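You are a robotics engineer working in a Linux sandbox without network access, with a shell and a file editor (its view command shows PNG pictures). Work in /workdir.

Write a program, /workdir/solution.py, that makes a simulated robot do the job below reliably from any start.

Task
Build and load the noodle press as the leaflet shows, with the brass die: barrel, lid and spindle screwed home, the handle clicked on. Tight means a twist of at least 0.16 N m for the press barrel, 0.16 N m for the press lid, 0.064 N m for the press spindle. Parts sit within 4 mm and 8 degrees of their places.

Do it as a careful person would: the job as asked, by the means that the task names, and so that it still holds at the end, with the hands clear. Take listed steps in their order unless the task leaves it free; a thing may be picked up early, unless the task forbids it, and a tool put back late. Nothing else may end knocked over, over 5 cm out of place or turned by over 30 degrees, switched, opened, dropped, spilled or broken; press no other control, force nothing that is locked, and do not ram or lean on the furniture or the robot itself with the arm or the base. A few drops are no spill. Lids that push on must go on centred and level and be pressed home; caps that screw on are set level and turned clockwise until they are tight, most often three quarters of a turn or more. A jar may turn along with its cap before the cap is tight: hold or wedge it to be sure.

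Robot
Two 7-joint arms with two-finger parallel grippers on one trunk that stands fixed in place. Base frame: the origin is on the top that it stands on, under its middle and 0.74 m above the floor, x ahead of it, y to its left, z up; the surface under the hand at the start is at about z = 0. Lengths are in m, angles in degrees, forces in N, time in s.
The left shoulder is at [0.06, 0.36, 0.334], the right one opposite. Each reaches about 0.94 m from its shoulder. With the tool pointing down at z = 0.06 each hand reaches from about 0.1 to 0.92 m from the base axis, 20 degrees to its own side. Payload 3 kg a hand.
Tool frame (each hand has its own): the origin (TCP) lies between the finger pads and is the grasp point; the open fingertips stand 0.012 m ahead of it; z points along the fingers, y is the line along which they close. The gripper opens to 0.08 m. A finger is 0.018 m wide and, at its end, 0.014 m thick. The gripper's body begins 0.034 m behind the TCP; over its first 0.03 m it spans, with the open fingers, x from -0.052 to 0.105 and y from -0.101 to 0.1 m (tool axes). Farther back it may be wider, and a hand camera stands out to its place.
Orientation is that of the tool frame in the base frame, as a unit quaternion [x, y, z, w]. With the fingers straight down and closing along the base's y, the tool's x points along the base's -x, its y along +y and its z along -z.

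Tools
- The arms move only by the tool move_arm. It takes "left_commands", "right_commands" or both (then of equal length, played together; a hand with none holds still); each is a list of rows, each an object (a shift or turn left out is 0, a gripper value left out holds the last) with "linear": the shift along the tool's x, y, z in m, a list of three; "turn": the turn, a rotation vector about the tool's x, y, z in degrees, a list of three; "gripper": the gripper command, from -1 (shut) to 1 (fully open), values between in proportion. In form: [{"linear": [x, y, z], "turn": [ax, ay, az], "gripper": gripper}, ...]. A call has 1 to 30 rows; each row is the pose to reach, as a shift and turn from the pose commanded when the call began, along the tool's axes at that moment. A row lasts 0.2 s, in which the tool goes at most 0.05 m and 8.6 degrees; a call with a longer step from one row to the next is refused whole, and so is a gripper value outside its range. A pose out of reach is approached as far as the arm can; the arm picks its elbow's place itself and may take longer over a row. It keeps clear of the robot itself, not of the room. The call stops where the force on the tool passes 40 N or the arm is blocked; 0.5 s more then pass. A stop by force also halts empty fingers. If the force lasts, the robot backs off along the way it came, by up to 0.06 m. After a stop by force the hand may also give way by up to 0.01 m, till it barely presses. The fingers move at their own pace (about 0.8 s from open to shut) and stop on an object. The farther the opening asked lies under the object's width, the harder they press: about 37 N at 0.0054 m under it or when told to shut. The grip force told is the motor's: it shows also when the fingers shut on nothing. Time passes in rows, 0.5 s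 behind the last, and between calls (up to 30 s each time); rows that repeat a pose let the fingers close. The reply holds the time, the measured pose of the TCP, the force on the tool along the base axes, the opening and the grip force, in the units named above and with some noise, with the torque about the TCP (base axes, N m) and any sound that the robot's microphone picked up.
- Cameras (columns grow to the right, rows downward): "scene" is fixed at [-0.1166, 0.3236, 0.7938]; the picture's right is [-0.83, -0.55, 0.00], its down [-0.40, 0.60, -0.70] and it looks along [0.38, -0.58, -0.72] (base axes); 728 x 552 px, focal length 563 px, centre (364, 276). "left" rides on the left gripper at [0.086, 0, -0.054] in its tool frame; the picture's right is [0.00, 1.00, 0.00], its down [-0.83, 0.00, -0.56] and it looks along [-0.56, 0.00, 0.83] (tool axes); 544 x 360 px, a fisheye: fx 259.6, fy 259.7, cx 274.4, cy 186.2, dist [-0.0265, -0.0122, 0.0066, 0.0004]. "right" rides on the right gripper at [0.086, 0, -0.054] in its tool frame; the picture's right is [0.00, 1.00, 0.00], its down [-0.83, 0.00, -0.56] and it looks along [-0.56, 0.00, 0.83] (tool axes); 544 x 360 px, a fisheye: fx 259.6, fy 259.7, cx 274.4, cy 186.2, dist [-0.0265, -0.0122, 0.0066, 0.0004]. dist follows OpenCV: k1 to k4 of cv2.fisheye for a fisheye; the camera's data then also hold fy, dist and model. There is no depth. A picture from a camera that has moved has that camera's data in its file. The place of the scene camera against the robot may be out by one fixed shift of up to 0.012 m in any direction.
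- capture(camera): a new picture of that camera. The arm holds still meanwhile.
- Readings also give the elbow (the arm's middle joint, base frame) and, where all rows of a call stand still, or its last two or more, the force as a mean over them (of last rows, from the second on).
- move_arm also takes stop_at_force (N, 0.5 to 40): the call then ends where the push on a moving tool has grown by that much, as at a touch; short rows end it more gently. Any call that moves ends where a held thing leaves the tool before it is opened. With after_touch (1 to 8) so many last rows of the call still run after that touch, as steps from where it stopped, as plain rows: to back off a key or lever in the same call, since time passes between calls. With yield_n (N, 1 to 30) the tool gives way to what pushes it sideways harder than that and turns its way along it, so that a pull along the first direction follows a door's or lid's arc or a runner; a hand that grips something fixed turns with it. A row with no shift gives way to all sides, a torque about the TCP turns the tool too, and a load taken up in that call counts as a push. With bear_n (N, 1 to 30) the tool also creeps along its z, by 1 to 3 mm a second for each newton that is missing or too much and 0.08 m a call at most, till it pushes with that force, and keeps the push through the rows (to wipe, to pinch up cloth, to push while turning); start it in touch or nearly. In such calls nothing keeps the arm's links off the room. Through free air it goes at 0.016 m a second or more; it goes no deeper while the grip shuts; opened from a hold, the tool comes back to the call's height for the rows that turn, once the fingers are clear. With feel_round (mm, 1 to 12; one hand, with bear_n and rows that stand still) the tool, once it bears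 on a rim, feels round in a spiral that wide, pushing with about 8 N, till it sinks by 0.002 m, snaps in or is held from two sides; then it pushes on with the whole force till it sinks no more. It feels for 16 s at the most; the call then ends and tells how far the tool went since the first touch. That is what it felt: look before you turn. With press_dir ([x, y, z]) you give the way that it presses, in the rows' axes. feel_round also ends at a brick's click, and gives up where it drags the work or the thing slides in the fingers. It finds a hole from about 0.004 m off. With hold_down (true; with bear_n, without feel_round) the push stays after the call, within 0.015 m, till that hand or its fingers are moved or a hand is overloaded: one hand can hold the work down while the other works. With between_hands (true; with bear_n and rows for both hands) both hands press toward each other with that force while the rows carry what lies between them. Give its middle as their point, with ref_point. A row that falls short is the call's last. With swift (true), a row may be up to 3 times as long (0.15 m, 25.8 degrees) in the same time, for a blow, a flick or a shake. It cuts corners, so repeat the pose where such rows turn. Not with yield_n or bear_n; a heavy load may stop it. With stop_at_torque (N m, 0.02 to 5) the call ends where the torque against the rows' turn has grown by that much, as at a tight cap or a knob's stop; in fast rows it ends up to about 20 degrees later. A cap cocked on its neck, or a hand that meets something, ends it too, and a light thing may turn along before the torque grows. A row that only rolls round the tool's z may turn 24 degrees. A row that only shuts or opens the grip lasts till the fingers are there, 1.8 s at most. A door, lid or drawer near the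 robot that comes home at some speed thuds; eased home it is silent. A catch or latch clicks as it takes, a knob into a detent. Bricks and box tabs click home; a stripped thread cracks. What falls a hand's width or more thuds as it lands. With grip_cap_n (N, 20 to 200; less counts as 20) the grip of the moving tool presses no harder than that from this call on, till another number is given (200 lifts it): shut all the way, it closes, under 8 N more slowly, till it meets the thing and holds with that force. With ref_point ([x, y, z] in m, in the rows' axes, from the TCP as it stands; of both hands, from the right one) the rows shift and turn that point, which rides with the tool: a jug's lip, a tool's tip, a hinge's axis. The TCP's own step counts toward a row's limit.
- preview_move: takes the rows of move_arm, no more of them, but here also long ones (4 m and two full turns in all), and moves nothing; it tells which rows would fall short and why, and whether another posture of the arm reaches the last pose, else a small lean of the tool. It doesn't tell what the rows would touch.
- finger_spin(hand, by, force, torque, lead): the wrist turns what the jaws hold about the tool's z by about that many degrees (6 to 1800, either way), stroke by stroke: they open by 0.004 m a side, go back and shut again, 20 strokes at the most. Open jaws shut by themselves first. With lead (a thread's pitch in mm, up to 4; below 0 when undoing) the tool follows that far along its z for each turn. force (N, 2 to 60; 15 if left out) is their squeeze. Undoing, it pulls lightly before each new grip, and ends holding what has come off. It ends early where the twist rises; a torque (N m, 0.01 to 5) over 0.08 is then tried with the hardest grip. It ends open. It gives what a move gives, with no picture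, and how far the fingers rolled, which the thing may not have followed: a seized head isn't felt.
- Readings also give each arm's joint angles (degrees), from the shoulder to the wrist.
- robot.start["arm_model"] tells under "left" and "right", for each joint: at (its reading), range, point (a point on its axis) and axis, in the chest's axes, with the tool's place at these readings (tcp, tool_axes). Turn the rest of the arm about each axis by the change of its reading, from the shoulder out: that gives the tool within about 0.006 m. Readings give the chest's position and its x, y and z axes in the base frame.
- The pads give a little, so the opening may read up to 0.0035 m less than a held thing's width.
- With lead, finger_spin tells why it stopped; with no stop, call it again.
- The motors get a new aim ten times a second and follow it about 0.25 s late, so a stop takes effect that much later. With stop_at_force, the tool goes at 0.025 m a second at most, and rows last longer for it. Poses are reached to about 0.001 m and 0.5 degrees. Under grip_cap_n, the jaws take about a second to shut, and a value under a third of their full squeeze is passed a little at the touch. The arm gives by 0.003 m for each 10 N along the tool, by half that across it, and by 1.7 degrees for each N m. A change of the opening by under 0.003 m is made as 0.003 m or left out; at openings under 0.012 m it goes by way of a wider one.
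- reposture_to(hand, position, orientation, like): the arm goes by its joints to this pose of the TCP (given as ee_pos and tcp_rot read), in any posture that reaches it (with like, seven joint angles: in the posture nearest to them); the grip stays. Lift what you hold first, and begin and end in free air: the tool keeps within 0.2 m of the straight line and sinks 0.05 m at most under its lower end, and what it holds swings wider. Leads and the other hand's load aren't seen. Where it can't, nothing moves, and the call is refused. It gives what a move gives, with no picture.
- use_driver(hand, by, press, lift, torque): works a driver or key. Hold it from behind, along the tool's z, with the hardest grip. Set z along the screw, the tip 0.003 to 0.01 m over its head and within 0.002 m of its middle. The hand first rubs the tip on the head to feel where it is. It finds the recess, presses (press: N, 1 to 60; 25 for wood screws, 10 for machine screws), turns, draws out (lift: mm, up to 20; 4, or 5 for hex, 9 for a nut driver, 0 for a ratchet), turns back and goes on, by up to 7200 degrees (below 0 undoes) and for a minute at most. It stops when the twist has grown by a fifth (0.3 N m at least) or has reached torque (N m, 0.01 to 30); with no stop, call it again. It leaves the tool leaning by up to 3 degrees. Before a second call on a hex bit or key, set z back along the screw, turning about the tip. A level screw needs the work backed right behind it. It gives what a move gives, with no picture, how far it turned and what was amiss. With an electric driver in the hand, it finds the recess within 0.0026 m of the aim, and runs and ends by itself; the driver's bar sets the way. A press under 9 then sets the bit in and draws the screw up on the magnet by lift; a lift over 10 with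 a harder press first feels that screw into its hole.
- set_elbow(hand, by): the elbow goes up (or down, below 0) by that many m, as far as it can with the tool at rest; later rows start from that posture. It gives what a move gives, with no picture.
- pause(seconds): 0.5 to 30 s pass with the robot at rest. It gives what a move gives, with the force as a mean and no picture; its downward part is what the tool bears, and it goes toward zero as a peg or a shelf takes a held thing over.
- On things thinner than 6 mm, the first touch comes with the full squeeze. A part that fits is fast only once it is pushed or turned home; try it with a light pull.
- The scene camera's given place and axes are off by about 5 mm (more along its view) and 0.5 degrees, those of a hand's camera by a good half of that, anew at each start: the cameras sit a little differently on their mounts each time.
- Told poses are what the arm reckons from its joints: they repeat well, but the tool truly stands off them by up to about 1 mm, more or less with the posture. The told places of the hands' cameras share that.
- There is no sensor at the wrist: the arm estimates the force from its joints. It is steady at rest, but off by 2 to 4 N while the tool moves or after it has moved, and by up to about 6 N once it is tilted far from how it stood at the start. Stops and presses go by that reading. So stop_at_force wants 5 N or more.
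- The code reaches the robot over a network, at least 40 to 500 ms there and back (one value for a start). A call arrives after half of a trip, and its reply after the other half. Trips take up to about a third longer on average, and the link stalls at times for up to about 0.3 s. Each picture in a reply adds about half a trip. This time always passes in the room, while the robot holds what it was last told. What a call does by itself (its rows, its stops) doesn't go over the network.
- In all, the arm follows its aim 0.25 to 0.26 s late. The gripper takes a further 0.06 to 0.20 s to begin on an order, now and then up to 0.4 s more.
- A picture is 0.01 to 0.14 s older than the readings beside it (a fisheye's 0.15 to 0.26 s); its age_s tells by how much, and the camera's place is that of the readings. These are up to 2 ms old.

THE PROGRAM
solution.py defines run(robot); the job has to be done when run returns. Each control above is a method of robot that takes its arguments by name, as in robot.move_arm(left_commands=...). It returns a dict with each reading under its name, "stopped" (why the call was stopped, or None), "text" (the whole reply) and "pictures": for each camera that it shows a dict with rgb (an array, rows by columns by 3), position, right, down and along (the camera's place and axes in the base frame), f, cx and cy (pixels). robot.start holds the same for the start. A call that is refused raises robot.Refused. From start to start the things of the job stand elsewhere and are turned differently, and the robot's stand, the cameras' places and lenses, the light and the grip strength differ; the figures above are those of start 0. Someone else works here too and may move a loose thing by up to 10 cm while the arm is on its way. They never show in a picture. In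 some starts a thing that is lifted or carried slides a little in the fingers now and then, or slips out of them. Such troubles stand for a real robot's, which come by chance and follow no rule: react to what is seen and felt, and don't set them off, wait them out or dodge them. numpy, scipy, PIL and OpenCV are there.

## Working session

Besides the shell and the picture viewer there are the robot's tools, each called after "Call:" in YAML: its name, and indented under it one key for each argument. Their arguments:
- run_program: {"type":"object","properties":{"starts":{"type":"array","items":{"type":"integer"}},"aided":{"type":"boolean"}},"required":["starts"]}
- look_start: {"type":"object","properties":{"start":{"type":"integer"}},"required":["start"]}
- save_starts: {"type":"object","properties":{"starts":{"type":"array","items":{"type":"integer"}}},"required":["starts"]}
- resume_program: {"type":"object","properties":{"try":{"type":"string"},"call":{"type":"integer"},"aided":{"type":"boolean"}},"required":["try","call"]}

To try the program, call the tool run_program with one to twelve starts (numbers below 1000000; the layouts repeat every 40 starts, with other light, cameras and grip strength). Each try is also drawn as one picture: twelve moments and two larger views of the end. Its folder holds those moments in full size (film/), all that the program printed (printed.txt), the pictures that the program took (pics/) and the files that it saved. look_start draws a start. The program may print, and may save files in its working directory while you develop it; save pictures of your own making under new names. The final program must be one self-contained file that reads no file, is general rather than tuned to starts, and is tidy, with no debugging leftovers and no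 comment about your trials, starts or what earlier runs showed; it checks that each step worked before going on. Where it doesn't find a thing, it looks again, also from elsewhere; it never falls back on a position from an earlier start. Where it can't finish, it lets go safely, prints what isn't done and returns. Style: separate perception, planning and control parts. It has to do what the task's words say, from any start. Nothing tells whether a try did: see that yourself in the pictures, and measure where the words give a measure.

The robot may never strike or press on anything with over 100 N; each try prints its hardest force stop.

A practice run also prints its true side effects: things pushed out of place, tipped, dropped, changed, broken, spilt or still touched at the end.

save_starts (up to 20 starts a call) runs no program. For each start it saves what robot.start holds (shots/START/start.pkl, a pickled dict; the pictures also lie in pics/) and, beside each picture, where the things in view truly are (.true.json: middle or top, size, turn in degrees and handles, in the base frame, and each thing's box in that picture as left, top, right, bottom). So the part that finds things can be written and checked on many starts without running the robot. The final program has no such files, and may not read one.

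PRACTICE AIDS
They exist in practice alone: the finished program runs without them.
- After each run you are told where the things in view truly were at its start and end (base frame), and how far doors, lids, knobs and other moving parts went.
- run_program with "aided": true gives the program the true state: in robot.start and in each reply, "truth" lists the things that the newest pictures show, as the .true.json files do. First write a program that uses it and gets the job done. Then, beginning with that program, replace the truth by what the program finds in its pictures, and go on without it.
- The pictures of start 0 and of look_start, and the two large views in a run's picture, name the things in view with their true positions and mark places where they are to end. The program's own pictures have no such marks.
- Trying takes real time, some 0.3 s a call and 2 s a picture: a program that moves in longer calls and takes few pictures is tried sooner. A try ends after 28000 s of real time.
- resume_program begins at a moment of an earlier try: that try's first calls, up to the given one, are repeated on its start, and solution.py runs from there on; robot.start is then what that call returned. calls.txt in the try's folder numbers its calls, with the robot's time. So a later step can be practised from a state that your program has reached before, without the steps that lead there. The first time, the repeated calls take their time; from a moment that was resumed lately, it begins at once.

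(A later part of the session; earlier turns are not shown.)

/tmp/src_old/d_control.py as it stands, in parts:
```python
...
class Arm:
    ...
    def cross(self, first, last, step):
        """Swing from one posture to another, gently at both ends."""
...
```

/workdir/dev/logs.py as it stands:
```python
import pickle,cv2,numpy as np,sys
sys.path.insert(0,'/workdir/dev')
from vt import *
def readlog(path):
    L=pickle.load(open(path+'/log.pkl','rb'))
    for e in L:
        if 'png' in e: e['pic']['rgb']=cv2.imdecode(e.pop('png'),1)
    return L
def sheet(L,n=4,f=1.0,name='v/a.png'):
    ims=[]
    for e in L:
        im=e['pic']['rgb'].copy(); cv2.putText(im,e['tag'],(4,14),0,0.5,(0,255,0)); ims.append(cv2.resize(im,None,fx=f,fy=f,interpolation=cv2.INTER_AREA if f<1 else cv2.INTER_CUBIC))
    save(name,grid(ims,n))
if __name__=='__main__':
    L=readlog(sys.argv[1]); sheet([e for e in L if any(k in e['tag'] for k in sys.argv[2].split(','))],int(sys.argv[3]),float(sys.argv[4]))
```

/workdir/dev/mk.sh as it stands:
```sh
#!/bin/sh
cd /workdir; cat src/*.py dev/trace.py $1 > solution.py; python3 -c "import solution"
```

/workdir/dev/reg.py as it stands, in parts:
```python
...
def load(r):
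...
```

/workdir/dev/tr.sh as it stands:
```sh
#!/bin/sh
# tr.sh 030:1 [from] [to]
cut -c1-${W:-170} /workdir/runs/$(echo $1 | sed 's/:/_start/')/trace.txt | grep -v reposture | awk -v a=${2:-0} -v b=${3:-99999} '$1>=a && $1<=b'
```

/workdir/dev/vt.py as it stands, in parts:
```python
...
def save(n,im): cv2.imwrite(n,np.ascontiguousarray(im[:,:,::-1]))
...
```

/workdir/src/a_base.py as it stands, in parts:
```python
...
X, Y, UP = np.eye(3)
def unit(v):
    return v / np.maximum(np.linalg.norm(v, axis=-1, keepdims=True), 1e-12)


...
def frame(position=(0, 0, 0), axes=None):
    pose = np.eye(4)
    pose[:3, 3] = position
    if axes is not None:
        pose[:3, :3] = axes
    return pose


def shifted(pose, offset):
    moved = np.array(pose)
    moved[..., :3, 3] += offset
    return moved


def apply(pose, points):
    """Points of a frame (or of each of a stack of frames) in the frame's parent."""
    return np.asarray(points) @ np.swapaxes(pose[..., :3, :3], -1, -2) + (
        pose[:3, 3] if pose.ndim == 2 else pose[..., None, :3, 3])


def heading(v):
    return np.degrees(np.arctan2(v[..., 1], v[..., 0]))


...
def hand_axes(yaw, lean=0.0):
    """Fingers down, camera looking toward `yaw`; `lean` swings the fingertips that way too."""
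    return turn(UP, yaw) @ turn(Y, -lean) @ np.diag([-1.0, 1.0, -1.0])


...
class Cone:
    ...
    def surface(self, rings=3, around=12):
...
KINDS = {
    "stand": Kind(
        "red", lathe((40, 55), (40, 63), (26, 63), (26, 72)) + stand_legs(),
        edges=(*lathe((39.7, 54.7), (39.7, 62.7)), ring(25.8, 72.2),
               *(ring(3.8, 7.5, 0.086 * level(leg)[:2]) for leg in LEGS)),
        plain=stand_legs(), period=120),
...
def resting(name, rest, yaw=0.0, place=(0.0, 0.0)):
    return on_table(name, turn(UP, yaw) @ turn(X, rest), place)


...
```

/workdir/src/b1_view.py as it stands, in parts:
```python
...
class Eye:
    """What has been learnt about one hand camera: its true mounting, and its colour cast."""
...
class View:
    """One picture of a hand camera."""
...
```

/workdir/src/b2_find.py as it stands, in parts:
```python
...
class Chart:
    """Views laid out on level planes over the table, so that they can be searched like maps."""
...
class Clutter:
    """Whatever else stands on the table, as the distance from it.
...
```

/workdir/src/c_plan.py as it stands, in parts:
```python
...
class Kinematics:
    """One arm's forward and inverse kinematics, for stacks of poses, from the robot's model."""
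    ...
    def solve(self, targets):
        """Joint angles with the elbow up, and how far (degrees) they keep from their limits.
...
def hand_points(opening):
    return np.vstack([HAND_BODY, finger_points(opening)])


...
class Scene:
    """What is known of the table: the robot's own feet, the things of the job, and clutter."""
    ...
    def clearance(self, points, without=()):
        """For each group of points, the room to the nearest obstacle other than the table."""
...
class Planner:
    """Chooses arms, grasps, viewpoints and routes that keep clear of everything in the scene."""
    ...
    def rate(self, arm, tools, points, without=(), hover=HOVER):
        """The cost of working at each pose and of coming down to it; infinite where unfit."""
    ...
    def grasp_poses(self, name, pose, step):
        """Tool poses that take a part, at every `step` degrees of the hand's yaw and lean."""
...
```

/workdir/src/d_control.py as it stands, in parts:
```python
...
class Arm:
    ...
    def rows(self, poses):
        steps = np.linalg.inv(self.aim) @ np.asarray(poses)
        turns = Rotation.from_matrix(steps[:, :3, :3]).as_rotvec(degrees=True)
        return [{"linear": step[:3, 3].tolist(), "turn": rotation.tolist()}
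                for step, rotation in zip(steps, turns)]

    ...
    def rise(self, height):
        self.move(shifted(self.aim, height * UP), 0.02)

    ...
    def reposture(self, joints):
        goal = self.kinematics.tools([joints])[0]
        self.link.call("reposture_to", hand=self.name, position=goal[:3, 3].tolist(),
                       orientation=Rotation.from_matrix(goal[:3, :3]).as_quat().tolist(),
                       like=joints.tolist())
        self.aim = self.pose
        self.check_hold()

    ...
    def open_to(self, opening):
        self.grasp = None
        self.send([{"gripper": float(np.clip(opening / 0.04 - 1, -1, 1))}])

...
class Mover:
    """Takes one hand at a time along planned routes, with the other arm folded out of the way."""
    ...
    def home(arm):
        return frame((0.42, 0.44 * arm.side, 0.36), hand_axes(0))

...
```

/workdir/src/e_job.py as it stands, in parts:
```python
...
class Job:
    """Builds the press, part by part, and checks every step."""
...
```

```bash
cd /workdir; cat src/b2_find.py; ls; ls dev; ls start0 start0/pics
```

```text
def bodies(cones):
    return [cone.surface(rings=2, around=20) for cone in cones]


def grown(mask, pixels):
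    return cv2.dilate(mask, np.ones((2 * int(pixels) + 1,) * 2, np.uint8)) > 0


def share_of(batches, presumed, weight=50):
    """The mean of some batches of values, drawn toward a presumed one if they are few."""
    values = np.concatenate(batches)
    return (values.sum() + presumed * weight) / (len(values) + weight)


def likeness_of(name, pose, views, others):
    """How much of a thing's silhouette has its colour; and how far that colour ends at the
    silhouette and gives way to the bare table."""
    kind, inside, beside, beyond, wood = KINDS[name], [], [], [], []
    for view in views:
        shape = view.cover(bodies(cones_of(name, pose)))
        core = view.cover(bodies(cone.placed(pose) for cone in kind.plain or kind.solids))
        width = 1 + 0.004 * view.focal[0] / distance(view.camera, pose)
        edge, near, far = (grown(shape, 2 + step * width) for step in range(3))
        seen = view.free > 0
        bare = seen & (view.cover(bodies(others), spare=2) == 0)
        inside.append(likeness(view.tint[seen & ~grown(1 - core, 1)], kind.colour))
        close, distant = (view.tint[bare & band] for band in (near & ~edge, far & ~near))
        beside.append(likeness(close, kind.colour))
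        beyond.append(likeness(distant, kind.colour))
        wood.append(likeness(distant, "wood"))
    spill = max(share_of(beside, 0.2) - share_of(beyond, 0.2), 0)
    return share_of(inside, 0.0, 10), share_of(wood, 0.8) * (1 - spill)


class Chart:
    """Views laid out on level planes over the table, so that they can be searched like maps."""

    CELL = 0.003

    def __init__(self, views, middle=(0.39, 0.0), half=(0.35, 0.75)):
        self.views = views
        self.corner = np.subtract(middle[:2], half)
        cells = np.indices(np.rint(2 * np.array(half) / self.CELL).astype(int) + 1)
        self.places = self.corner + self.CELL * np.moveaxis(cells, 0, -1)

    def layers(self, colour, height, hidden):
        """For each view: where it sees the colour at this height, where it sees at all, and
        how steeply it looks down."""
        points = np.dstack([self.places, np.full(self.places.shape[:2], height)])
        for view in self.views:
            pixels = view.project(points)
            seen = sample(view.free * (1 - view.cover(bodies(hidden), spare=2)), pixels)
            yield (likeness(sample(view.tint, pixels), colour), seen,
                   unit(view.camera[:3, 3] - points)[..., 2])

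    def sections(self, name, pose, heights):
        """The signed distance from a thing's solids, on small level grids around the origin."""
        ticks = np.arange(-38, 39) * self.CELL
        points = np.stack(np.meshgrid(ticks, ticks, heights, indexing="ij"), -1)
        return np.min([cone.clearance(points) for cone in cones_of(name, pose)], axis=0)

    def candidates(self, name, rest, hidden, count=3):
        """The likeliest poses of a thing that rests on the table at the angle `rest`."""
        kind, pose = KINDS[name], resting(name, rest)
        heights = np.arange(0.001, 0.1, 0.003)
        sections = self.sections(name, pose, heights)
        areas = np.sum(sections < 0, axis=(0, 1))
        height = heights[areas > 0.93 * areas.max()][-1]
        total = weight = 0
        for like, seen, steep in self.layers(kind.colour, height, hidden):
            total, weight = total + like * seen * steep ** 8, weight + seen * steep ** 8
        known = np.minimum(weight / 0.02, 1).astype(np.float32)
        like = (total / (weight + 1e-6) * known).astype(np.float32)
        yaws = np.arange(0, (kind.period or 1) if rest % 180 == 0 else 180, 10)
        scores = []
        for yaw in yaws:
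            plan = ndimage.rotate(sections.min(axis=2), yaw, reshape=False, order=1, cval=1.0)
            masks = [mask / mask.sum() for mask in (plan < 0, np.abs(plan - 0.009) < 0.005)]
            inside, around = (cv2.filter2D(like, -1, mask) / (cv2.filter2D(known, -1, mask) + 0.1)
                              for mask in masks)
            scores.append(inside - around)
        best, score = np.argmax(scores, axis=0), np.max(scores, axis=0)
        peaks = np.argwhere((score == ndimage.maximum_filter(score, 13))
                            & (score > max(0.15, 0.6 * score.max())))
        peaks = sorted(map(tuple, peaks), key=lambda cell: -score[cell])[:count]
        return [resting(name, rest, yaws[best[cell]] + flip, self.places[cell])
                for cell in peaks for flip in ((0,) if rest % 180 == 0 else (0, 180))]


class Clutter:
    """Whatever else stands on the table, as the distance from it.

    Its footprint is where no view sees wood, apart from the known things and their shadows.  It
    is taken to be no taller than it is wide, and to slope away as a propped-up leaflet does.
    """

    CELL = 0.006
    TALLEST = 0.28

    def __init__(self, chart, known):
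        wood = sightings = 0
        for like, seen, _ in chart.layers("wood", 0.0, [cone.padded(0.01) for cone in known]):
            wood = np.maximum(wood, ndimage.uniform_filter(like * seen, 3))
            sightings = sightings + seen
        footprint = ndimage.binary_opening((wood < 0.5) & (sightings > 0.9), np.ones((3, 3)))
        footprint = ndimage.binary_closing(footprint, np.ones((3, 3)))[::2, ::2]
        labels, _ = ndimage.label(footprint)
        widths = np.sqrt(np.bincount(labels.ravel()))[labels] * self.CELL
        depths = np.zeros(footprint.shape)
        for row in range(1, len(depths)):
            depths[row] = (depths[row - 1] + self.CELL) * footprint[row]
        slope = 1.8 * ndimage.maximum_filter1d(depths, 9, axis=1)
        self.heights = np.minimum(np.minimum(slope, widths), self.TALLEST) * footprint
        levels = np.arange(0, self.TALLEST + 0.08, self.CELL)
        self.field = ndimage.distance_transform_edt(levels >= self.heights[..., None]) * self.CELL
        self.corner = np.append(chart.corner, 0.0)
        self.wood = ndimage.uniform_filter(wood, 9)[::2, ::2]

    def bare(self, points):
        """Which of these points lie over wood that was in plain sight."""
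        cells = ((points - self.corner) / self.CELL)[:, :2].T
        return ndimage.map_coordinates(self.wood, cells, order=0) > 0.7

    def clearance(self, points):
        cells = np.moveaxis((points - self.corner) / self.CELL, -1, 0)
        return ndimage.map_coordinates(self.field, cells, order=1, mode="nearest") - self.CELL / 2


@dataclass
class Sighting:
    """A pose, and the shares of: the outline that lies on edges, the silhouette that has the right
    colour, and the surroundings that show only the table."""
    pose: np.ndarray
    support: float = 0.0
    fill: float = 1.0
    free: float = 1.0
    odds: float = 1.0

    @property
    def score(self):
        return self.odds * self.support * self.fill * self.free ** 2


CARRIERS = {"dough": ("saucer", 0.004), "spindle": ("block", 0.006)}


def wood_tone(views):
    """The chroma that most of the table has in these views."""
    points = box_points(np.linspace(0.15, 0.5, 30), np.linspace(-0.6, 0.5, 80), (0,))
    pixels = [view.project(points) for view in views]
    return np.median(np.vstack([sample(view.chroma, each)[sample(view.free, each) > 0.99]
                                for view, each in zip(views, pixels)]), axis=0)


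class Finder:
    """Finds the things of the job in views, given what the scene already holds."""

    def __init__(self, scene):
        self.scene = scene

    def others(self, name, near=None):
        """The solids of the other things, or only of those that stand near a place."""
        cones = self.scene.cones(other for other in self.scene.things if other != name)
        return [cone for cone in cones
                if near is None or np.linalg.norm((cone.start - near)[:2]) < 0.15]

    def settle(self, name, pose, views, reach=0.008):
        """Fit a thing that rests near `pose`, sliding and turning it where it lies."""
        middle = middle_of(name, pose)
        views = sorted((view for view in views if sample(view.free, view.project(middle[None]))[0]),
                       key=lambda view: np.linalg.norm(view.camera[:3, 3] - middle))[:4]
        if not views:
            return Sighting(pose)
        swing = 9 if abs(pose[2, 2]) < 0.9 or KINDS[name].period else 0
        swing = 30 if name == "spindle" and pose[2, 2] > 0.9 else swing
        pose, support = refine(name, pose, views, [reach * X, reach * Y], [swing * UP] * (swing > 0),
                               middle, self.others(name, middle))
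        return Sighting(pose, support, *likeness_of(name, pose, views, self.others(name)))

    def find(self, name, chart, expected=None):
        """The best sighting of a thing anywhere on the chart, however it lies."""
        kind = KINDS[name]
        hidden = self.scene.cones(other for other in self.scene.things
                                  if other != name and KINDS[other].colour == kind.colour)
        guesses = [(pose, 1.0 if rest == kind.rests[0] else 0.85)
                   for rest in kind.rests for pose in chart.candidates(name, rest, hidden)]
        carrier, height = CARRIERS.get(name, (None, 0))
        if carrier in self.scene.things:
            seat = frame(self.scene.things[carrier][:3, 3] + height * UP)
            guesses = [(shifted(pose, height * UP * (distance(pose, seat) < 0.05)), odds)
                       for pose, odds in guesses] + [(seat, 1.1)]
        if expected is not None:
            guesses.append((expected, 1.1))
        sightings = [replace(self.settle(name, pose, chart.views), odds=odds * self.vacant(name, pose))
                     for pose, odds in guesses]
        best = max(sightings, key=lambda sighting: sighting.score, default=Sighting(np.eye(4)))
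        again = replace(self.settle(name, best.pose, chart.views, 0.004), odds=best.odds)
        return max(best, again, key=lambda sighting: sighting.score)

    def vacant(self, name, pose):
        """The odds of a pose: low where something else is known to stand."""
        foot = middle_of(name, pose)[None] * (1, 1, 0) + 0.003 * UP
        obstacles = self.scene.fixed + [self.scene.clutter] * bool(self.scene.clutter)
        return 1.0 if all(each.clearance(foot) > 0 for each in obstacles) else 0.15

    def gripped(self, name, pose, view):
        """Fit a part that the fingers have just closed on; it still rests where it did."""
        across = unit(np.cross(view.tool[:3, 1], UP))
        return Sighting(*refine(name, pose, [view], [0.005 * across],
                                others=self.others(name, pose[:3, 3])))

    def slide(self, name, in_hand, before, now):
        """A part's pose in the tool's frame in a later view; it may have slid and swung between
        the pads since the view `before`, which shows it at `in_hand`."""
        def moved(values):
            return frame((0.01 * values[0], 0, 0.01 * values[1]), turn(Y, 14 * values[2])) @ in_hand

        later, back = copy(before), before.tool @ np.linalg.inv(now.tool)
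        later.tone, later.tint = now.tone, now.tint
        others = self.others(name, before.tool[:3, 3]) + [
            cone.placed(back) for cone in self.others(name, now.tool[:3, 3])]
        mirrors = KINDS[name].colour == "steel"
        earlier, edges = (Edges(view, name, before.tool @ in_hand, reach, others, not mirrors)
                          for view, reach in ((before, 2.5), (later, 40)))
        edges.offsets -= earlier.offsets[:, :1]
        edges.weights *= np.sqrt(earlier.weights[:, :1])
        near, far = (align([edges], lambda values: edges.shifts(before.tool @ moved(values)),
                           np.zeros(3), reluctance) for reluctance in (None, 0.15))
        values, support = far if far[1] > 1.25 * near[1] else near
        return Sighting(moved(values), support)

    def hanging(self, name, pose, view):
        """Fit the angle at which a long part hangs from the fingers."""
        _, closing, _, tcp = view.tool[:3].T
        return Sighting(*refine(name, pose, [view], [], [4 * closing, 2 * np.cross(closing, UP)], tcp))

    def on_press(self, name, pose, views):
        """Fit a part that sits on the press: how high and how it is turned, and from several
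        views also how far off centre and tilted."""
        below = self.scene.cones(other for other in self.scene.press if other != name)
        several = len(views) > 1
        shifts = [0.008 * UP] + [0.006 * X, 0.006 * Y] * several
        turns = [30 * UP] if KINDS[name].period else [8 * X, 8 * Y] * several
        pose, support = refine(name, pose, views, shifts, turns, others=below)
        return Sighting(pose, support, likeness_of(name, pose, views, below)[0])

    def loaded(self, view):
        """Whether the barrel's mouth shows pale dough, not the dark glow of the die."""
        mouth = ring(15, 1000 * KINDS["barrel"].height).placed(self.scene.things["barrel"])
        tint = view.tint[view.cover(bodies([mouth])) > 0]
        return np.maximum(likeness(tint, "cream"), likeness(tint, "steel")).mean() > 0.4
dev
pics
runs
shots
solution.py
src
start0
trace.txt
v
base0.py
c1.py
c2.py
c3.py
c4.py
collect1.py
ed.py
env.py
fit0.py
kin.py
lay.py
lib.py
logs.py
mk.sh
p1.py
p2.py
p3.py
p4.py
p5.py
p6.py
q1.py
q10.py
q11.py
q12.py
q13.py
q14.py
q15.py
q16.py
q17.py
q2.py
q3.py
q4.py
q5.py
q6.py
q7.py
q8.py
q9.py
reg.py
s1.py
s2.py
s3.py
s4.py
show.py
sum.sh
t1.py
t2.py
t3.py
t4.py
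t5.py
tr.sh
trace.py
vt.py
x_probe.py
start0:
pics

start0/pics:
000_left.json
000_left.png
000_right.json
000_right.png
000_scene.json
000_scene.png
```

```bash
cd /workdir; W=260 dev/tr.sh 041:11 | tail -42; echo; cut -c1-260 runs/041_start11/trace.txt | grep reposture | tail -8
```

```text
 419.0  loaded True
 419.0 FIT piston
 419.0  plan piston right press lean 15->15 open 0.062 cost 1.8 cpu 0.3
 426.1  see 30 piston 0.66 True err [0.2, 0.3, 0.0] tilt 0/0
 437.3  gripped 31 0.65/1.00 moved [0.1, -0.0, 0.0] 0.0 deg err [0.4, 0.3, 0.0] tilt 0/0 gap 0.0428 
 446.0  slide 32 0.70 [0.9, 0.0, -0.4] 0.7 deg err [0.7, -1.2, 0.8] tilt 1/0 (before err [0.4, -0.6, 0.2] tilt 0/0)
 452.4   feel True to 0.1700 at [310.8, 40.8, 180.6] part z 0.1520 [-1.3, -1.4, 0.6]
 454.1  slide 33 0.69 [1.0, 0.0, -0.4] 0.8 deg err [1.0, -0.3, 0.4] tilt 0/1 (before err [0.6, 0.3, -0.2] tilt 1/1)
 458.2   feel True to 0.1700 at [312.7, 41.4, 182.5] part z 0.1539 [-2.0, -0.7, 2.0]
 459.9  slide 34 0.69 [1.0, -0.0, -0.4] 0.7 deg err [1.1, -0.1, 0.8] tilt 0/1 (before err [0.7, 0.5, 0.1] tilt 1/1)
 464.6   feel True to 0.1699 at [310.0, 41.0, 180.8] part z 0.1522 [-1.4, 0.0, 2.9]
 466.3  slide 35 0.69 [0.9, 0.0, -0.4] 0.7 deg err [0.7, 0.1, 0.5] tilt 0/1 (before err [0.3, 0.7, -0.1] tilt 1/1)
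 473.9   feel True to 0.1700 at [312.1, 43.2, 182.6] part z 0.1540 [-1.6, -1.1, 2.6]
 475.6  slide 36 0.70 [0.9, 0.0, -0.4] 0.7 deg err [1.0, -1.0, 0.6] tilt 0/1 (before err [0.7, -0.4, 0.0] tilt 1/1)
 481.9   feel False to 0.1700 at [310.2, 39.5, 170.0] part z 0.1414 [-1.6, 0.8, 1.0]
 485.0  on_press 37 0.66/0.94 moved [0.1, -0.0, -0.3] 0.0 deg err [1.1, 0.9, 0.4] tilt 0/0 gap 0.0558 
 485.0 FIT lid
 485.0  plan lid right press lean 15->15 open 0.076 cost 2.5 cpu 0.4
 492.5  see 38 lid 0.65 True err [41.0, 14.6, -0.5] tilt 0/0
 492.5  plan lid right press lean 45->45 open 0.076 cost 4.1 cpu 0.3
 499.5  see 39 lid 0.66 True err [2.1, -0.1, -0.5] tilt 0/0
 499.5  plan lid left press lean 45->45 open 0.076 cost 7.2 cpu 0.3
 514.5    preview left hand would fall short: row 23, 24, 25, 26, 27, 28, 29, 30 (row 23: the arm would meet the other arm; short by 0.012 m and 0.0 degrees; another posture of the arm reaches the last pose)
 522.7 TROUBLE the left arm did not get through: the arm fell short
 522.7 RECOVER lid [0.034, -0.11, 0.364]
 525.1 TROUBLE there is no free way for the left arm
 525.1 RECOVER lid [0.034, -0.11, 0.364]
 527.8 TROUBLE there is no free way for the left arm
 527.8 RECOVER lid [0.034, -0.11, 0.364]
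 530.0 TROUBLE there is no free way for the left arm
 530.0 RECOVER lid [0.034, -0.11, 0.364]
 532.2 TROUBLE there is no free way for the left arm
 532.2 RECOVER lid [0.034, -0.11, 0.364]
 534.4 TROUBLE there is no free way for the left arm
 534.4 RECOVER lid [0.034, -0.11, 0.364]
 536.7 TROUBLE there is no free way for the left arm
 536.7 RECOVER lid [0.034, -0.11, 0.364]
 538.8 TROUBLE there is no free way for the left arm
 538.8 RECOVER lid [0.034, -0.11, 0.364]
 541.0 TROUBLE there is no free way for the left arm
 541.0 TROUBLE the lid could not be fitted
 553.0 END

 521.3    reposture left [0.03, -0.11, 0.42] from [-12.0, -35.0, -1.0, 139.0, -0.0, 76.0, -12.0] to [78.0, 1.0, -0.0, 107.0, 33.0, 103.0, 47.0] got [71.0, 0.0, 8.0, 108.0, 33.0, 103.0, 47.0] 3.5s
```

```bash
cd /workdir; W=330 dev/tr.sh 041:12 0 330 | head -60; echo ------; W=200 dev/tr.sh 041:10 | grep -B8 -A22 "no room" | head -70
```

```text
 130.9    preview left hand would fall short: row 25, 26, 27, 28, 29, 30 (row 25: the arm would meet the robot's body; short by 0.002 m and 52.0 degrees; another posture of the arm reaches the last pose)
 166.0  press [210.9, 140.8, 0.0] [-2.2, 4.4, -1.5] [-1.5, 1.4, -0.9]
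 166.0 FIT die
 166.0  plan die right press lean 15->15 open 0.062 cost 5.2 cpu 0.2
 181.1    preview right hand would fall short: row 23, 24, 25, 26, 27, 28, 29, 30 (row 23: the arm would meet the robot's body; short by 0.007 m and 84.0 degrees; another posture of the arm reaches the last pose)
 183.1 TROUBLE there is no free way for the right arm
 183.1 RECOVER die [0.42, -0.44, 0.36]
 196.9  see 19 die 0.00 False err [-111.0, -122.0, 0.0] tilt 0/0
 209.8  on_press 21 0.09/0.00 moved [3.6, -1.2, -1.5] 4.3 deg err [98.7, 14.6, 68.5] tilt 4/0 gap 0.0800 
 209.8  on_press 21 0.09/0.00 moved [3.4, -1.0, 4.0] 3.9 deg err [98.6, 15.0, 68.0] tilt 4/0 gap 0.0800 
 265.6  see 29 die 0.73 True err [0.2, 1.8, 0.0] tilt 0/0
 265.6  plan die right press lean 15->15 open 0.062 cost 6.2 cpu 0.3
 280.9    preview right hand would fall short: row 23, 24, 25, 26, 27, 28, 29, 30 (row 23: the arm would meet the robot's body; short by 0.007 m and 84.0 degrees; another posture of the arm reaches the last pose)
 282.8 TROUBLE there is no free way for the right arm
 282.8 RECOVER die [0.42, -0.44, 0.36]
 296.8  see 31 die 0.00 False err [-111.0, -122.0, 0.0] tilt 0/0
 309.6  on_press 33 0.08/0.00 moved [1.7, -3.8, 5.5] 7.9 deg err [102.2, 14.3, 61.4] tilt 8/0 gap 0.0800 
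 309.6  on_press 33 0.08/0.00 moved [3.6, -1.1, 3.7] 3.4 deg err [98.5, 14.9, 68.3] tilt 3/0 gap 0.0800 
------
 223.7 TROUBLE the barrel slipped out of the fingers
 223.7 RECOVER barrel [0.169, 0.127, 0.066]
 243.8  see 25 barrel 0.33 True err [-0.8, -0.3, 0.7] tilt 93/93
 243.8  plan barrel left press lean 30->63 open 0.069 cost 2.5 cpu 0.1
 251.7  see 26 barrel 0.36 True err [-1.1, -1.2, 0.7] tilt 93/93
 261.9  gripped 27 0.24/1.00 moved [0.2, 0.0, 0.1] 0.0 deg err [-1.2, -0.8, 0.7] tilt 93/93 gap 0.0501 
 272.1  slide 28 0.56 [-0.0, 0.0, 0.4] 0.1 deg err [-0.6, 0.3, 1.3] tilt 0/1 (before err [-0.5, 0.6, 1.5] tilt 0/1)
 281.0   feel True to 0.1358 at [309.5, 140.2, 144.2] part z 0.0704 [0.1, 0.4, -9.8]
 347.3    finger_spin the arm has no room for the strokes  369.0
 347.3   spin left False [310.5, 141.2, 141.0]
 376.9    finger_spin the arm has no room for the strokes  2.0
 376.9   spin left False [310.5, 141.2, 140.8]
 378.2    move_arm stopped in row 4 (left hand): the force on the tool passed its limit at 41   
 378.2 TROUBLE the left arm did not get through: stopped in row 4 (left hand): the force on the tool passed its limit at 41 N (the readings are from after 
 378.2 RECOVER barrel [0.311, 0.142, 0.144]
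 381.1    preview left hand would fall short: row 26, 27, 28, 29, 30 (row 26: joint 2, 7 at its end (1 is at the shoulder); short by 0.005 m and 175.0 degrees; another posture of the arm reaches the l
 396.9  on_press 30 0.55/0.38 moved [1.8, -1.2, -3.1] 1.2 deg err [-1.5, 1.5, 0.1] tilt 1/0 gap 0.0619 
 396.9  on_press 30 0.54/0.39 moved [1.8, -0.8, 14.9] 1.0 deg err [-1.4, 1.5, 1.0] tilt 1/0 gap 0.0619 
 445.3    finger_spin the twist at the wrist rose to the torque asked for  341.0
 445.3   spin left True [309.8, 140.6, 137.2]
 447.2  on_press 31 0.51/0.33 moved [-0.0, -0.0, -1.4] 0.0 deg err [-1.3, 0.3, 1.4] tilt 0/0 gap 0.0651 
 447.2 FIT dough
 447.2  plan dough right press lean 0->0 open 0.058 cost 2.0 cpu 0.5
 471.7  see 32 dough 0.51 True err [-0.8, -0.2, 0.0] tilt 0/0
 488.2   soft 0.0367 1.6
 495.4  slide 34 0.50 [1.3, 0.0, -0.2] 1.2 deg err [0.3, 0.0, 0.9] tilt 1/1 (before err [0.2, 0.7, 0.7] tilt 0/1)
 508.4   feel False to 0.1680 at [308.0, 140.6, 168.1] part z 0.1100 [0.2, -1.3, 0.8]
 511.5  loaded True
 511.5 FIT piston
 511.5  plan piston left press lean 0->0 open 0.062 cost 1.5 cpu 0.4
 532.8  see 36 piston 0.70 True err [-1.0, 0.3, 0.0] tilt 0/0
 544.4  gripped 37 0.44/1.00 moved [-0.7, 0.0, -0.0] 0.0 deg err [-1.0, -0.5, 0.0] tilt 0/0 gap 0.0428 
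 551.6  slide 38 0.63 [0.4, 0.0, -0.2] 0.4 deg err [-0.0, -0.3, 0.2] tilt 0/0 (before err [-0.0, -0.6, -0.0] tilt 0/0)
```

View /workdir/start0/pics/000_scene.png

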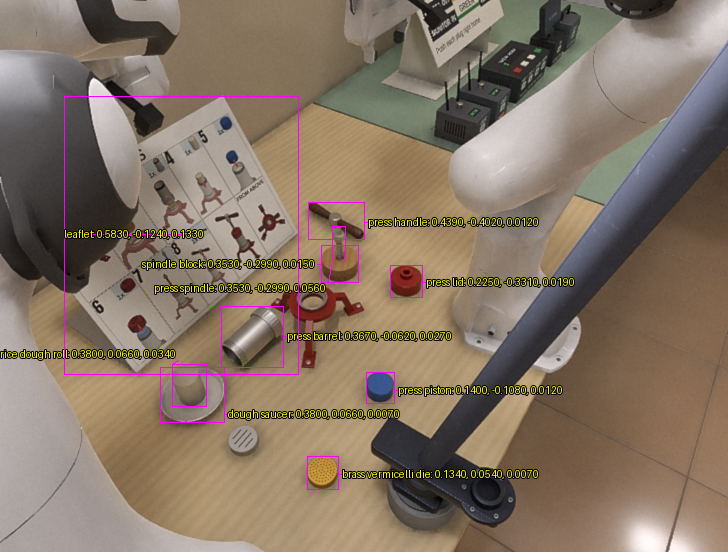

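```bash
cd /workdir; ls runs/041_start11 runs/041_start11/film; cat dev/show.py; cat dev/q13.py; python3 - <<'E'
import pickle
L=pickle.load(open('runs/041_start11/log.pkl','rb'))
for i in (0,3,7,20,37,38,39):
    l=L[i]; print(i,l['tag'],l['t'],[(t['name'],t['centre']) for t in l['truth'] if 'lid' in t['name']])
print(L[-1]['things']['lid'][:3,3])
E
```

```text
runs/041_start11:
calls.txt
film
film.png
log.pkl
pics
printed.txt
solution.py
trace.txt

runs/041_start11/film:
00_0s.png
01_28s.png
02_51s.png
03_88s.png
04_109s.png
05_141s.png
06_176s.png
07_224s.png
08_264s.png
09_385s.png
10_458s.png
11_553s.png
"""show.py run idx,idx,.. [cols] [scale] [crop]  : logged pictures"""
from env import *
def lview(e):
    eye=Eye(); eye.mount=e['mount']; eye.wood=e['wood']; v=View(e['pic'],eye,e['tool'],e['gap']); v.rgb=e['pic']['rgb']; v.tag=e['tag']; return v
def rdir(x): return x if os.path.isdir(x) else glob.glob('runs/'+x.replace(':','_start'))[0]
if __name__=='__main__':
    L=readlog(rdir(sys.argv[1])); f=float(sys.argv[4]) if len(sys.argv)>4 else 1; ims=[]
    for i in map(int,sys.argv[2].split(',')):
        im=L[i]['pic']['rgb'].copy()
        if len(sys.argv)>5: x0,x1,y0,y1=map(int,sys.argv[5].split(',')); im=im[y0:y1,x0:x1]
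        im=cv2.resize(im,None,fx=f,fy=f,interpolation=cv2.INTER_CUBIC); cv2.putText(im,'%d %s'%(i,L[i]['tag']),(4,14),0,0.5,(0,255,0)); ims.append(im)
    save('v/a.png',grid(ims,int(sys.argv[3]) if len(sys.argv)>3 else 3))
from q1 import *
def plot(sc,c,half=.22,n=440,extra=()):
    a=(np.arange(n)/n*2-1)*half; P=np.stack([c[0]-a[:,None]+0*a,c[1]-a[None]+0*a[:,None],0*a[:,None]+0*a],-1)
    h=ndimage.map_coordinates(sc.clutter.heights,np.moveaxis(((P-sc.clutter.corner)/Clutter.CELL)[...,:2],-1,0),order=0)
    im=np.zeros((n,n,3),np.uint8)+30; im[h>0]=np.c_[np.clip(90+h[h>0]*1500,0,255),0*h[h>0]+60,0*h[h>0]+60]
    f=lambda p:np.rint(np.stack([(c[1]-p[...,1])/half+1,(c[0]-p[...,0])/half+1],-1)*n/2).astype(np.int32)
    for name,cones in [('',sc.fixed)]+[(k,sc.cones([k])) for k in sc.things]:
        for cone in cones: cv2.polylines(im,[cv2.convexHull(f(cone.surface(2,24)))],True,(255,255,0) if name=='barrel' else (200,200,200),1)
    for pts in extra:
        for p in f(pts): cv2.circle(im,tuple(p.tolist()),1,(0,255,0),-1)
    return im
if __name__=='__main__':
  ims=[]
  for r in ('runs/027_start3','runs/027_start7','runs/027_start11','runs/027_start19'):
    sc,P,sco=rig(r); sc.things['die']=frame((*P.arms[0].press[:2],.067)); sc.press.append('die'); pickle.dump(sc,open('/tmp/sc%s.pkl'%r.split('start')[1],'wb'))
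    p=sc.things['barrel']; print(r,middle_of('barrel',p),p[:3,2],len(P.grasps('barrel',p)),len(P.grasps('barrel',p,5,(.007,))))
    ims.append(plot(sc,middle_of('barrel',p)))
  save('v/a.png',grid(ims,4))
0 sweep  19.5 [('press lid', [0.125, -0.077, 0.019])]
3 sweep  31.9 [('press lid', [0.125, -0.077, 0.019])]
7 sweep  63.6 [('press lid', [0.125, -0.077, 0.019])]
20 seating die 184.9 [('press lid', [0.125, -0.077, 0.019])]
37 at_home piston 485.0 [('press lid', [0.125, -0.077, 0.019])]
38 confirm lid 492.5 [('press lid', [0.032, -0.11, 0.019])]
39 confirm lid 499.5 [('press lid', [0.032, -0.11, 0.019])]
[ 0.07298959 -0.09540087  0.        ]
```

```bash
cd /workdir; cat dev/env.py dev/q1.py; sed -n 1,40p dev/x_probe.py; W=250 dev/tr.sh 041:12 330 520 | head -40; python3 - <<'E'
import pickle,glob
s=pickle.load(open(sorted(glob.glob('shots/*/start.pkl'))[0],'rb'))
print(s['arm_model']['right'])
print(sorted(int(x.split('/')[1]) for x in glob.glob('shots/*/start.pkl')))
E
```

```text
import sys,glob,time,pickle,os
sys.path.insert(0,'/workdir/dev')
from logs import readlog,save,grid
exec(''.join(open(f).read() for f in sorted(glob.glob('/workdir/src/*.py'))))
np.set_printoptions(precision=4,suppress=True,linewidth=170)
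RUNS=sorted(glob.glob('runs/026_*')+glob.glob('runs/027_*'))
NAMES={'brass vermicelli die':'die','rice dough roll':'dough','press piston':'piston','press barrel':'barrel','press lid':'lid','press spindle':'spindle','press handle':'handle','dough saucer':'saucer','spindle block':'block','steel ribbon die':'ribbon','leaflet':'leaflet'}
HT=dict(die=.014,dough=.06,piston=.024,barrel=.092,lid=.037,spindle=.1,handle=.023,saucer=.014,block=.03,ribbon=.014,leaflet=.265)
def true_pose(n,t):
    R=turn(UP,t['yaw'])@turn(Y,t['tilt']) if t['tilt']>45 else turn(UP,t['yaw'])
    return frame(np.array(t['centre'])-R[:,2]*HT[n]/2,R)
def truth(es):
    T={}
    for e in es:
        for t in e['truth']:
            if t['name'] in NAMES: T[NAMES[t['name']]]=true_pose(NAMES[t['name']],t)
    if 'ribbon' in T: T['stand']=frame((T['ribbon'][0,3]+.05,T['ribbon'][1,3]-.24,0))
    return T
def mkview(e,eyes):
    v=View(e['pic'],eyes[e['arm']],e['tool'],e['gap']); v.rgb=e['pic']['rgb']; v.tag=e['tag']; return v
def set_wood(eyes,L):
    for a,eye in eyes.items():
        vs=[mkview(e,eyes) for e in L if e['tag']=='survey' and e['arm']==a]
        G=box_points(np.linspace(.15,.5,30),np.linspace(-.6,.5,80),(0,))
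        eye.wood=np.median(np.vstack([sample(v.chroma,v.project(G))[sample(v.free,v.project(G))>.99] for v in vs]),0)
def overlay(v,items,f=3,box=None,pad=25,size=None):
    im=cv2.resize(v.rgb,None,fx=f,fy=f,interpolation=cv2.INTER_CUBIC); allp=[]
    im=np.clip(im*(110/max(np.median(v.rgb),60)),0,255).astype(np.uint8)
    cs,_=cv2.findContours(cv2.resize(v.free,None,fx=f,fy=f).round().astype(np.uint8),cv2.RETR_LIST,cv2.CHAIN_APPROX_NONE); cv2.drawContours(im,cs,-1,(255,0,255),1)
    for j,(n,pose) in enumerate(items):
        E=Edges(v,n,pose,3); allp.append(E.pixels)
        for u,w in E.pixels: cv2.circle(im,(int(round((u+.5)*f-.5)),int(round((w+.5)*f-.5))),1,[(0,255,0),(0,255,255),(255,255,0)][j%3],-1)
    if size:
        c=(allp[0].mean(0) if len(allp[0]) else np.array([272,180]))*f; im=cv2.getRectSubPix(im,(size,size),tuple(map(float,c)))
    cv2.putText(im,v.tag,(3,13),0,.45,(255,255,255))
    return im
def prepared(r):
    L=readlog(r); eyes={a:Eye() for a in('left','right')}; set_wood(eyes,L); T=truth(L[:8]); S={}
    for a in eyes:
        vs=[mkview(e,eyes) for e in L if e['tag']=='stand' and e['arm']==a]
        if len(vs)>=3: S[a]=calibrate(eyes[a],T['stand'],vs)[0]
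    return L,eyes,T,S
def ortho(v,o,u,w,n,res,tick=0.01):
    a=(np.arange(n)-n/2+.5)*res; P=o+a[None,:,None]*u+a[:,None,None]*w
    im=np.clip(sample(v.rgb,v.project(P))*1.5,0,255).astype(np.uint8)
    for k in range(-20,21):
        for j in range(-20,21): cv2.circle(im,(int(n/2+k*tick/res),int(n/2+j*tick/res)),1 if (k or j) else 3,(0,255,255),-1)
    return im
from env import *
class FA:
    def __init__(s,st,n): s.name=n; s.kinematics=Kinematics(st,n); s.side=s.kinematics.side; s.gap=.08; s.parked=False
def rig(r):
    L=readlog(r); st=pickle.load(open('shots/%s/start.pkl'%r.split('start')[1],'rb')); eyes={a:Eye() for a in('left','right')}; set_wood(eyes,L); T=truth(L[:8])
    arms=[FA(st,n) for n in eyes]; sc=Scene([a.kinematics.shoulder for a in arms]); F=Finder(sc); ch=Chart([mkview(e,eyes) for e in L[:8]])
    sco={}
    for n in KINDS: s=F.find(n,ch); sc.things[n]=s.pose; sco[n]=round(s.score,2)
    sc.clutter=Clutter(ch,sc.fixed+sc.cones(KINDS))
    for a in arms: a.press=sc.things['stand'][:3,3]
    return sc,Planner(sc,arms),sco
if __name__=='__main__':
  for r in RUNS[int(sys.argv[1])::2]:
    sc,P,sco=rig(r); out=r[-2:]+' '
    for n in PARTS:
        t=time.time()
        try:
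            x=P.transfer(n)
            if x is None: d=P.drag(n); out+='%s DRAG %s %s %.0f %.1fs | '%(n,d[0].name,d[2],180-tilt_of(d[1]),time.time()-t)
            else: out+='%s %s%s %.0f/%.0f c%.1f %.1fs | '%(n[:3],x.grasp.arm.name[0],'' if x.to_press else ' TABLE',180-tilt_of(x.grasp.tool),180-tilt_of(x.goal@np.linalg.inv(x.grasp.in_hand)),x.grasp.cost,time.time()-t)
        except Trouble as e: out+='%s FAIL %.1fs | '%(n,time.time()-t)
        sc.things[n]=frame((*P.arms[0].press[:2],PARTS[n].home)); sc.press.append(n)
    print(out,list(sco.values()),flush=True)

def run(robot):
    print(robot.start['text'] if 'text' in robot.start else robot.start)
    r=robot.move_arm(left_commands=[{'gripper':-1}]); print(r['text'])
    r=robot.capture(camera='left'); print([t for t in r['truth'] if 'verm' in t['name']])
    r=robot.pause(seconds=1); print(r['left_finger_gap'])
 366.0  see 41 die 0.72 True err [0.2, 1.6, 0.0] tilt 0/0
 366.0  plan die right press lean 15->15 open 0.062 cost 6.3 cpu 0.3
 390.7  see 42 die 0.75 True err [1.0, 0.6, 0.0] tilt 0/0
 404.4  gripped 43 0.61/1.00 moved [-1.4, 0.0, 0.4] 0.0 deg err [2.4, 1.2, 0.0] tilt 0/0 gap 0.0431 
 414.9  slide 44 0.52 [-0.2, -0.0, 0.2] 0.3 deg err [-1.6, 0.2, 0.2] tilt 0/0 (before err [-1.3, 0.1, 0.3] tilt 0/0)
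 422.3   feel True to 0.0810 at [211.5, 140.8, 91.9] part z 0.0719 [0.5, 0.6, -0.1]
 424.3  slide 45 0.47 [0.0, 0.0, 0.1] 1.1 deg err [-1.8, 0.2, 0.4] tilt 1/1 (before err [-1.6, 0.2, 0.5] tilt 0/1)
 429.7   feel True to 0.0810 at [213.4, 140.4, 91.8] part z 0.0718 [2.1, -0.8, -0.3]
 431.7  slide 46 0.51 [-0.1, 0.0, 0.1] 1.1 deg err [-2.1, 0.5, 0.2] tilt 1/1 (before err [-1.8, 0.5, 0.3] tilt 0/1)
 441.4   feel True to 0.0810 at [208.9, 140.5, 87.1] part z 0.0671 [0.7, -1.1, 2.1]
 462.2   feel True to 0.0900 at [210.7, 140.7, 93.1]  [-0.2, 1.1, 2.2]
 465.8  on_press 47 0.64/0.99 moved [-0.0, 0.0, -1.4] 0.0 deg err [0.9, 0.8, 1.4] tilt 0/0 gap 0.0560 
 465.8 FIT barrel
 465.8  plan barrel left press lean 15->78 open 0.069 cost 1.9 cpu 0.5
 490.8  see 48 barrel 0.27 True err [2.3, 0.7, 0.7] tilt 93/93
 504.6  gripped 49 0.28/1.00 moved [0.2, 0.0, 0.1] 0.0 deg err [1.2, 0.0, 0.7] tilt 93/93 gap 0.0500 
 517.1  slide 50 0.64 [-0.0, -0.0, 0.0] 0.1 deg err [0.2, -0.2, 1.6] tilt 0/0 (before err [0.3, -0.1, 1.6] tilt 0/0)
{'at': [-23.18, -33.77, -0.98, 147.72, -0.58, 66.06, -23.76], 'range': [[-164.0, 164.0], [-99.0, 99.0], [-164.0, 164.0], [6.0, 174.0], [-164.0, 164.0], [-33.0, 179.0], [-209.0, 119.0]], 'point': [[0.06, -0.36, 0.0], [0.06, -0.36, 0.0], [-0.1015, -0.2909, 0.2627], [-0.039, -0.3192, 0.3086], [0.3126, -0.4747, 0.2281], [0.3126, -0.4747, 0.2281], [0.3931, -0.5102, 0.121]], 'axis': [[0.0, 0.0, 1.0], [0.3936, 0.9193, 0.0], [-0.5109, 0.2187, 0.8313], [0.4065, 0.9136, 0.0095], [0.8365, -0.368, -0.406], [0.4028, 0.9153, 0.0003], [-0.0001, 0.0003, -1.0]], 'slides': [False, False, False, False, False, False, False], 'tcp': [0.3931, -0.5101, 0.021], 'tool_axes': [[-1.0, 0.0, 0.0001], [0.0, 1.0, 0.0003], [-0.0001, 0.0003, -1.0]]}
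[0, 1, 2, 3, 4, 5, 6, 7, 8, 9, 10, 11, 12, 13, 14, 15, 16, 17, 18, 19]
```

```bash
cd /workdir; cat > dev/rig.py <<'E'
"""rig(run): scene + planner rebuilt from a logged run (survey views for the clutter, things from log entry i)"""
from env import *
class FA:
    def __init__(s,st,n):
        s.name=n; s.kinematics=Kinematics(st,n); s.side=s.kinematics.side; s.gap=.08; s.parked=False; s.grasp=None
        s.aim=frame((0.42,0.44*s.side,0.36),hand_axes(0)); s.joints=s.kinematics.solve(s.aim[None])[0][0]
def rig(r,i=None):
    r='runs/'+r.replace(':','_start'); k=int(r.split('start')[1]); cache='/tmp/rig_%s.pkl'%r.split('/')[1]
    st=pickle.load(open('shots/%d/start.pkl'%(k%20),'rb')); arms=[FA(st,n) for n in('left','right')]; sc=Scene([a.kinematics.shoulder for a in arms])
    if not os.path.exists(cache):
        L=readlog(r); n=next(j for j,e in enumerate(L) if not e['tag'].startswith('sweep')); vs=[]
        for e in L[:n]:
            eye=Eye(); eye.wood=[x for x in L[n:] if x['arm']==e['arm']][0]['wood']; vs.append(View(e['pic'],eye,e['tool'],e['gap']))
        sc.things=dict(L[n]['things']); cl=Clutter(Chart(vs),sc.fixed+sc.cones(KINDS))
        pickle.dump((cl.__dict__,[(e['tag'],e['things'],e['mounted']) for e in L]),open(cache,'wb'))
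    d,S=pickle.load(open(cache,'rb')); sc.clutter=Clutter.__new__(Clutter); sc.clutter.__dict__=d
    if i is None: i=next(j for j,e in enumerate(S) if e[0].startswith('confirm'))
    sc.things={k:v.copy() for k,v in S[i][1].items()}; sc.press=list(S[i][2])
    return sc,Planner(sc,arms)
def plot(sc,c,half=.22,n=440,extra=(),mark=None):
    a=(np.arange(n)/n*2-1)*half; P=np.stack([c[0]-a[:,None]+0*a,c[1]-a[None]+0*a[:,None],0*a[:,None]+0*a],-1)
    h=ndimage.map_coordinates(sc.clutter.heights,np.moveaxis(((P-sc.clutter.corner)/Clutter.CELL)[...,:2],-1,0),order=0)
    im=np.zeros((n,n,3),np.uint8)+30; im[h>0]=np.c_[np.clip(90+h[h>0]*1500,0,255),0*h[h>0]+60,0*h[h>0]+60]
    f=lambda p:np.rint(np.stack([(c[1]-p[...,1])/half+1,(c[0]-p[...,0])/half+1],-1)*n/2).astype(np.int32)
    for name,cones in [('',sc.fixed)]+[(k,sc.cones([k])) for k in sc.things]:
        for cone in cones: cv2.polylines(im,[cv2.convexHull(f(cone.surface(2,24)))],True,(255,255,0) if name==mark else (200,200,200),1)
    for pts in extra:
        for p in f(pts): cv2.circle(im,tuple(p.tolist()),1,(0,255,0),-1)
    return im
E
cat > dev/r1.py <<'E'
from rig import *
sc,P=rig('041:11',39)
sc.things['lid']=resting('lid',0,0,(0.032,-0.11))
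arm=P.arms[1]
tools=np.array(P.grasp_poses('lid',sc.things['lid'],15))
j,m=arm.kinematics.solve(tools)
pts=hand_points(.076)
cl=sc.clearance(apply(tools,pts),('lid',))
c=P.rate(arm,tools,pts,('lid',))
for t,a,b,d,e in zip(tools,j,m,cl,c):
    if d>0.003: print('yaw %4.0f lean %3.0f'%(heading(np.cross(t[:3,1],UP)),np.degrees(np.arcsin(t[:2,2]@unit(np.cross(t[:3,1],UP))[:2]))),a.round(0),'%.1f'%b,'%.3f'%d,e)
save('v/a.png',plot(sc,(0.2,0),.5,800,mark='lid'))
E
python3 dev/r1.py
```

```text
yaw -150 lean -45 [ 16. -46. 115. 169. -64.   2. -11.] 13.8 0.003 inf
yaw -135 lean -45 [ 35. -82. 116. 171. -63. -33.  -4.] -1.0 0.006 inf
yaw -120 lean -45 [ 45. -97. 125. 174. -43. -33. -16.] -1.0 0.009 inf
yaw  -45 lean -45 [ 164.  -61. -163.  174.  -48.  -33. -209.] -1.0 0.007 inf
yaw  -30 lean -45 [ 160.  -80. -115.  170.   67.  -31.    1.] 2.4 0.007 inf
yaw  -15 lean -45 [ 78.  15.  -1. 166.  93.  45.  -2.] 24.2 0.005 inf
yaw -135 lean -30 [ 17. -73. 112. 174. -54. -33. -31.] -1.0 0.012 inf
yaw -120 lean -30 [ 20. -83. 115. 174. -43. -33. -45.] -1.0 0.020 inf
yaw -105 lean -30 [ 21. -90. 118. 174. -35. -33. -58.] -1.0 0.018 inf
yaw  -90 lean -30 [ 105.   40.   -1.  174.    6.  -33. -169.] -1.0 0.013 inf
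yaw  -75 lean -30 [  85.   40.    1.  174.   -8.  -33. -194.] -1.0 0.013 inf
yaw  -60 lean -30 [ 164.  -58. -146.  174.   -5.  -33. -209.] -1.0 0.018 inf
yaw  -45 lean -30 [ 164.  -52. -154.  174.  -21.  -33. -209.] -1.0 0.021 inf
yaw  -30 lean -30 [ 164.  -75. -111.  173.   57.  -33.   25.] -1.0 0.013 inf
yaw  -45 lean -15 [ 164.  -39. -137.  174.    2.  -33. -209.] -1.0 0.006 inf
yaw  -30 lean -15 [105.  13.  -1. 163. 123.  13.  11.] 31.8 0.005 inf
yaw   60 lean   0 [ 96.  14.   0. 174.   0. -11.  36.] -1.0 0.008 inf
yaw   75 lean   0 [ 96.  14.   0. 174.   0. -11.  21.] -1.0 0.021 inf
yaw   90 lean   0 [ 96.  14.   0. 174.   0. -11.   6.] -1.0 0.024 inf
yaw  105 lean   0 [ 96.  14.   0. 174.   0. -11.  -9.] -1.0 0.021 inf
yaw  120 lean   0 [ 96.  14.   0. 174.   0. -11. -24.] -1.0 0.022 inf
yaw  135 lean   0 [ 96.  14.   0. 174.   0. -11. -39.] -1.0 0.008 inf
yaw   60 lean  15 [109.  24.   3. 174.  23. -33.  32.] -1.0 0.020 inf
yaw   75 lean  15 [105.  25.   1. 174.  13. -33.  20.] -1.0 0.029 inf
yaw   90 lean  15 [ 99.  26.   1. 174.   4. -33.   6.] -1.0 0.021 inf
yaw  105 lean  15 [ 93.  26.  -1. 174.  -5. -33.  -8.] -1.0 0.021 inf
yaw  120 lean  15 [ 87.  25.  -1. 174. -14. -33. -22.] -1.0 0.022 inf
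yaw  135 lean  15 [ 82.  24.  -3. 174. -25. -33. -33.] -1.0 0.020 inf
yaw  150 lean  15 [ 105.   13.   -1.  163.  123.   13. -169.] 31.8 0.005 inf
yaw   45 lean  30 [ 12. -61. 116. 174. -42. -33. 119.] -1.0 0.012 inf
yaw   60 lean  30 [ 15. -75. 117. 174. -39. -33. 119.] -1.0 0.021 inf
yaw   75 lean  30 [ 20. -89. 118. 174. -35. -33. 119.] -1.0 0.023 inf
yaw  135 lean  30 [ 164.  -84. -114.  174.   45.  -33. -140.] -1.0 0.004 inf
yaw  150 lean  30 [ 164.  -75. -111.  173.   57.  -33. -155.] -1.0 0.008 inf
yaw   30 lean  45 [ 22. -49. 121. 174. -25.  -2. 119.] -1.0 0.003 inf
yaw   45 lean  45 [ 29. -64. 123. 174. -28. -21. 119.] -1.0 0.006 inf
yaw   60 lean  45 [ 33. -79. 130. 174. -22. -33. 119.] -1.0 0.009 inf
yaw  165 lean  45 [  78.   15.   -1.  166.   93.   45. -182.] 24.2 0.005 inf
```

```bash
cd /workdir; cat > dev/x_probe.py <<'E'

def run(robot):
    J=_J['job']=Job(robot); L,R=J.arms
    for a in J.arms: a.open_to(.06); a.rise(max(.36-a.aim[2,3],0))
    L.reposture(L.kinematics.solve(Mover.home(L)[None])[0][0]); L.reposture(L.PARKED)
    R.reposture(R.kinematics.solve(frame((.32,-.2,.25),hand_axes(0))[None])[0][0])
    out=[]
    for x,y in [(.032,-.11),(.032,-.15),(.032,-.19),(.08,-.08),(.08,-.12),(.08,-.16),(.08,-.2),(.13,-.08),(.13,-.12),(.13,-.16),(.13,-.2),(.18,-.2),(.18,-.25),(.2,-.33),(.24,-.36),(.11,.12),(.11,.06),(.05,.1)]:
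        for yaw in (0,45,90,135,180,-45,-90,-135):
            g=frame((x,y,.02),hand_axes(yaw))
            mid=frame((x,y,.15),hand_axes(yaw))
            way=[]
            for t in np.linspace(0,1,21)[1:]:
                way.append(frame((1-t)*R.aim[:3,3]+t*mid[:3,3],hand_axes(t*yaw)))
            way+=[shifted(g,h*UP) for h in np.linspace(.13,0,10)]
            r=robot.preview_move(right_commands=R.rows(way))['text']
            j,m=R.kinematics.solve(g[None])
            print(x,y,yaw,'m %.0f'%m[0],r.replace('\n',' ')[:260].replace('right hand would fall short: ',''))
E
dev/mk.sh dev/x_probe.py
```

```text
(no output)
```

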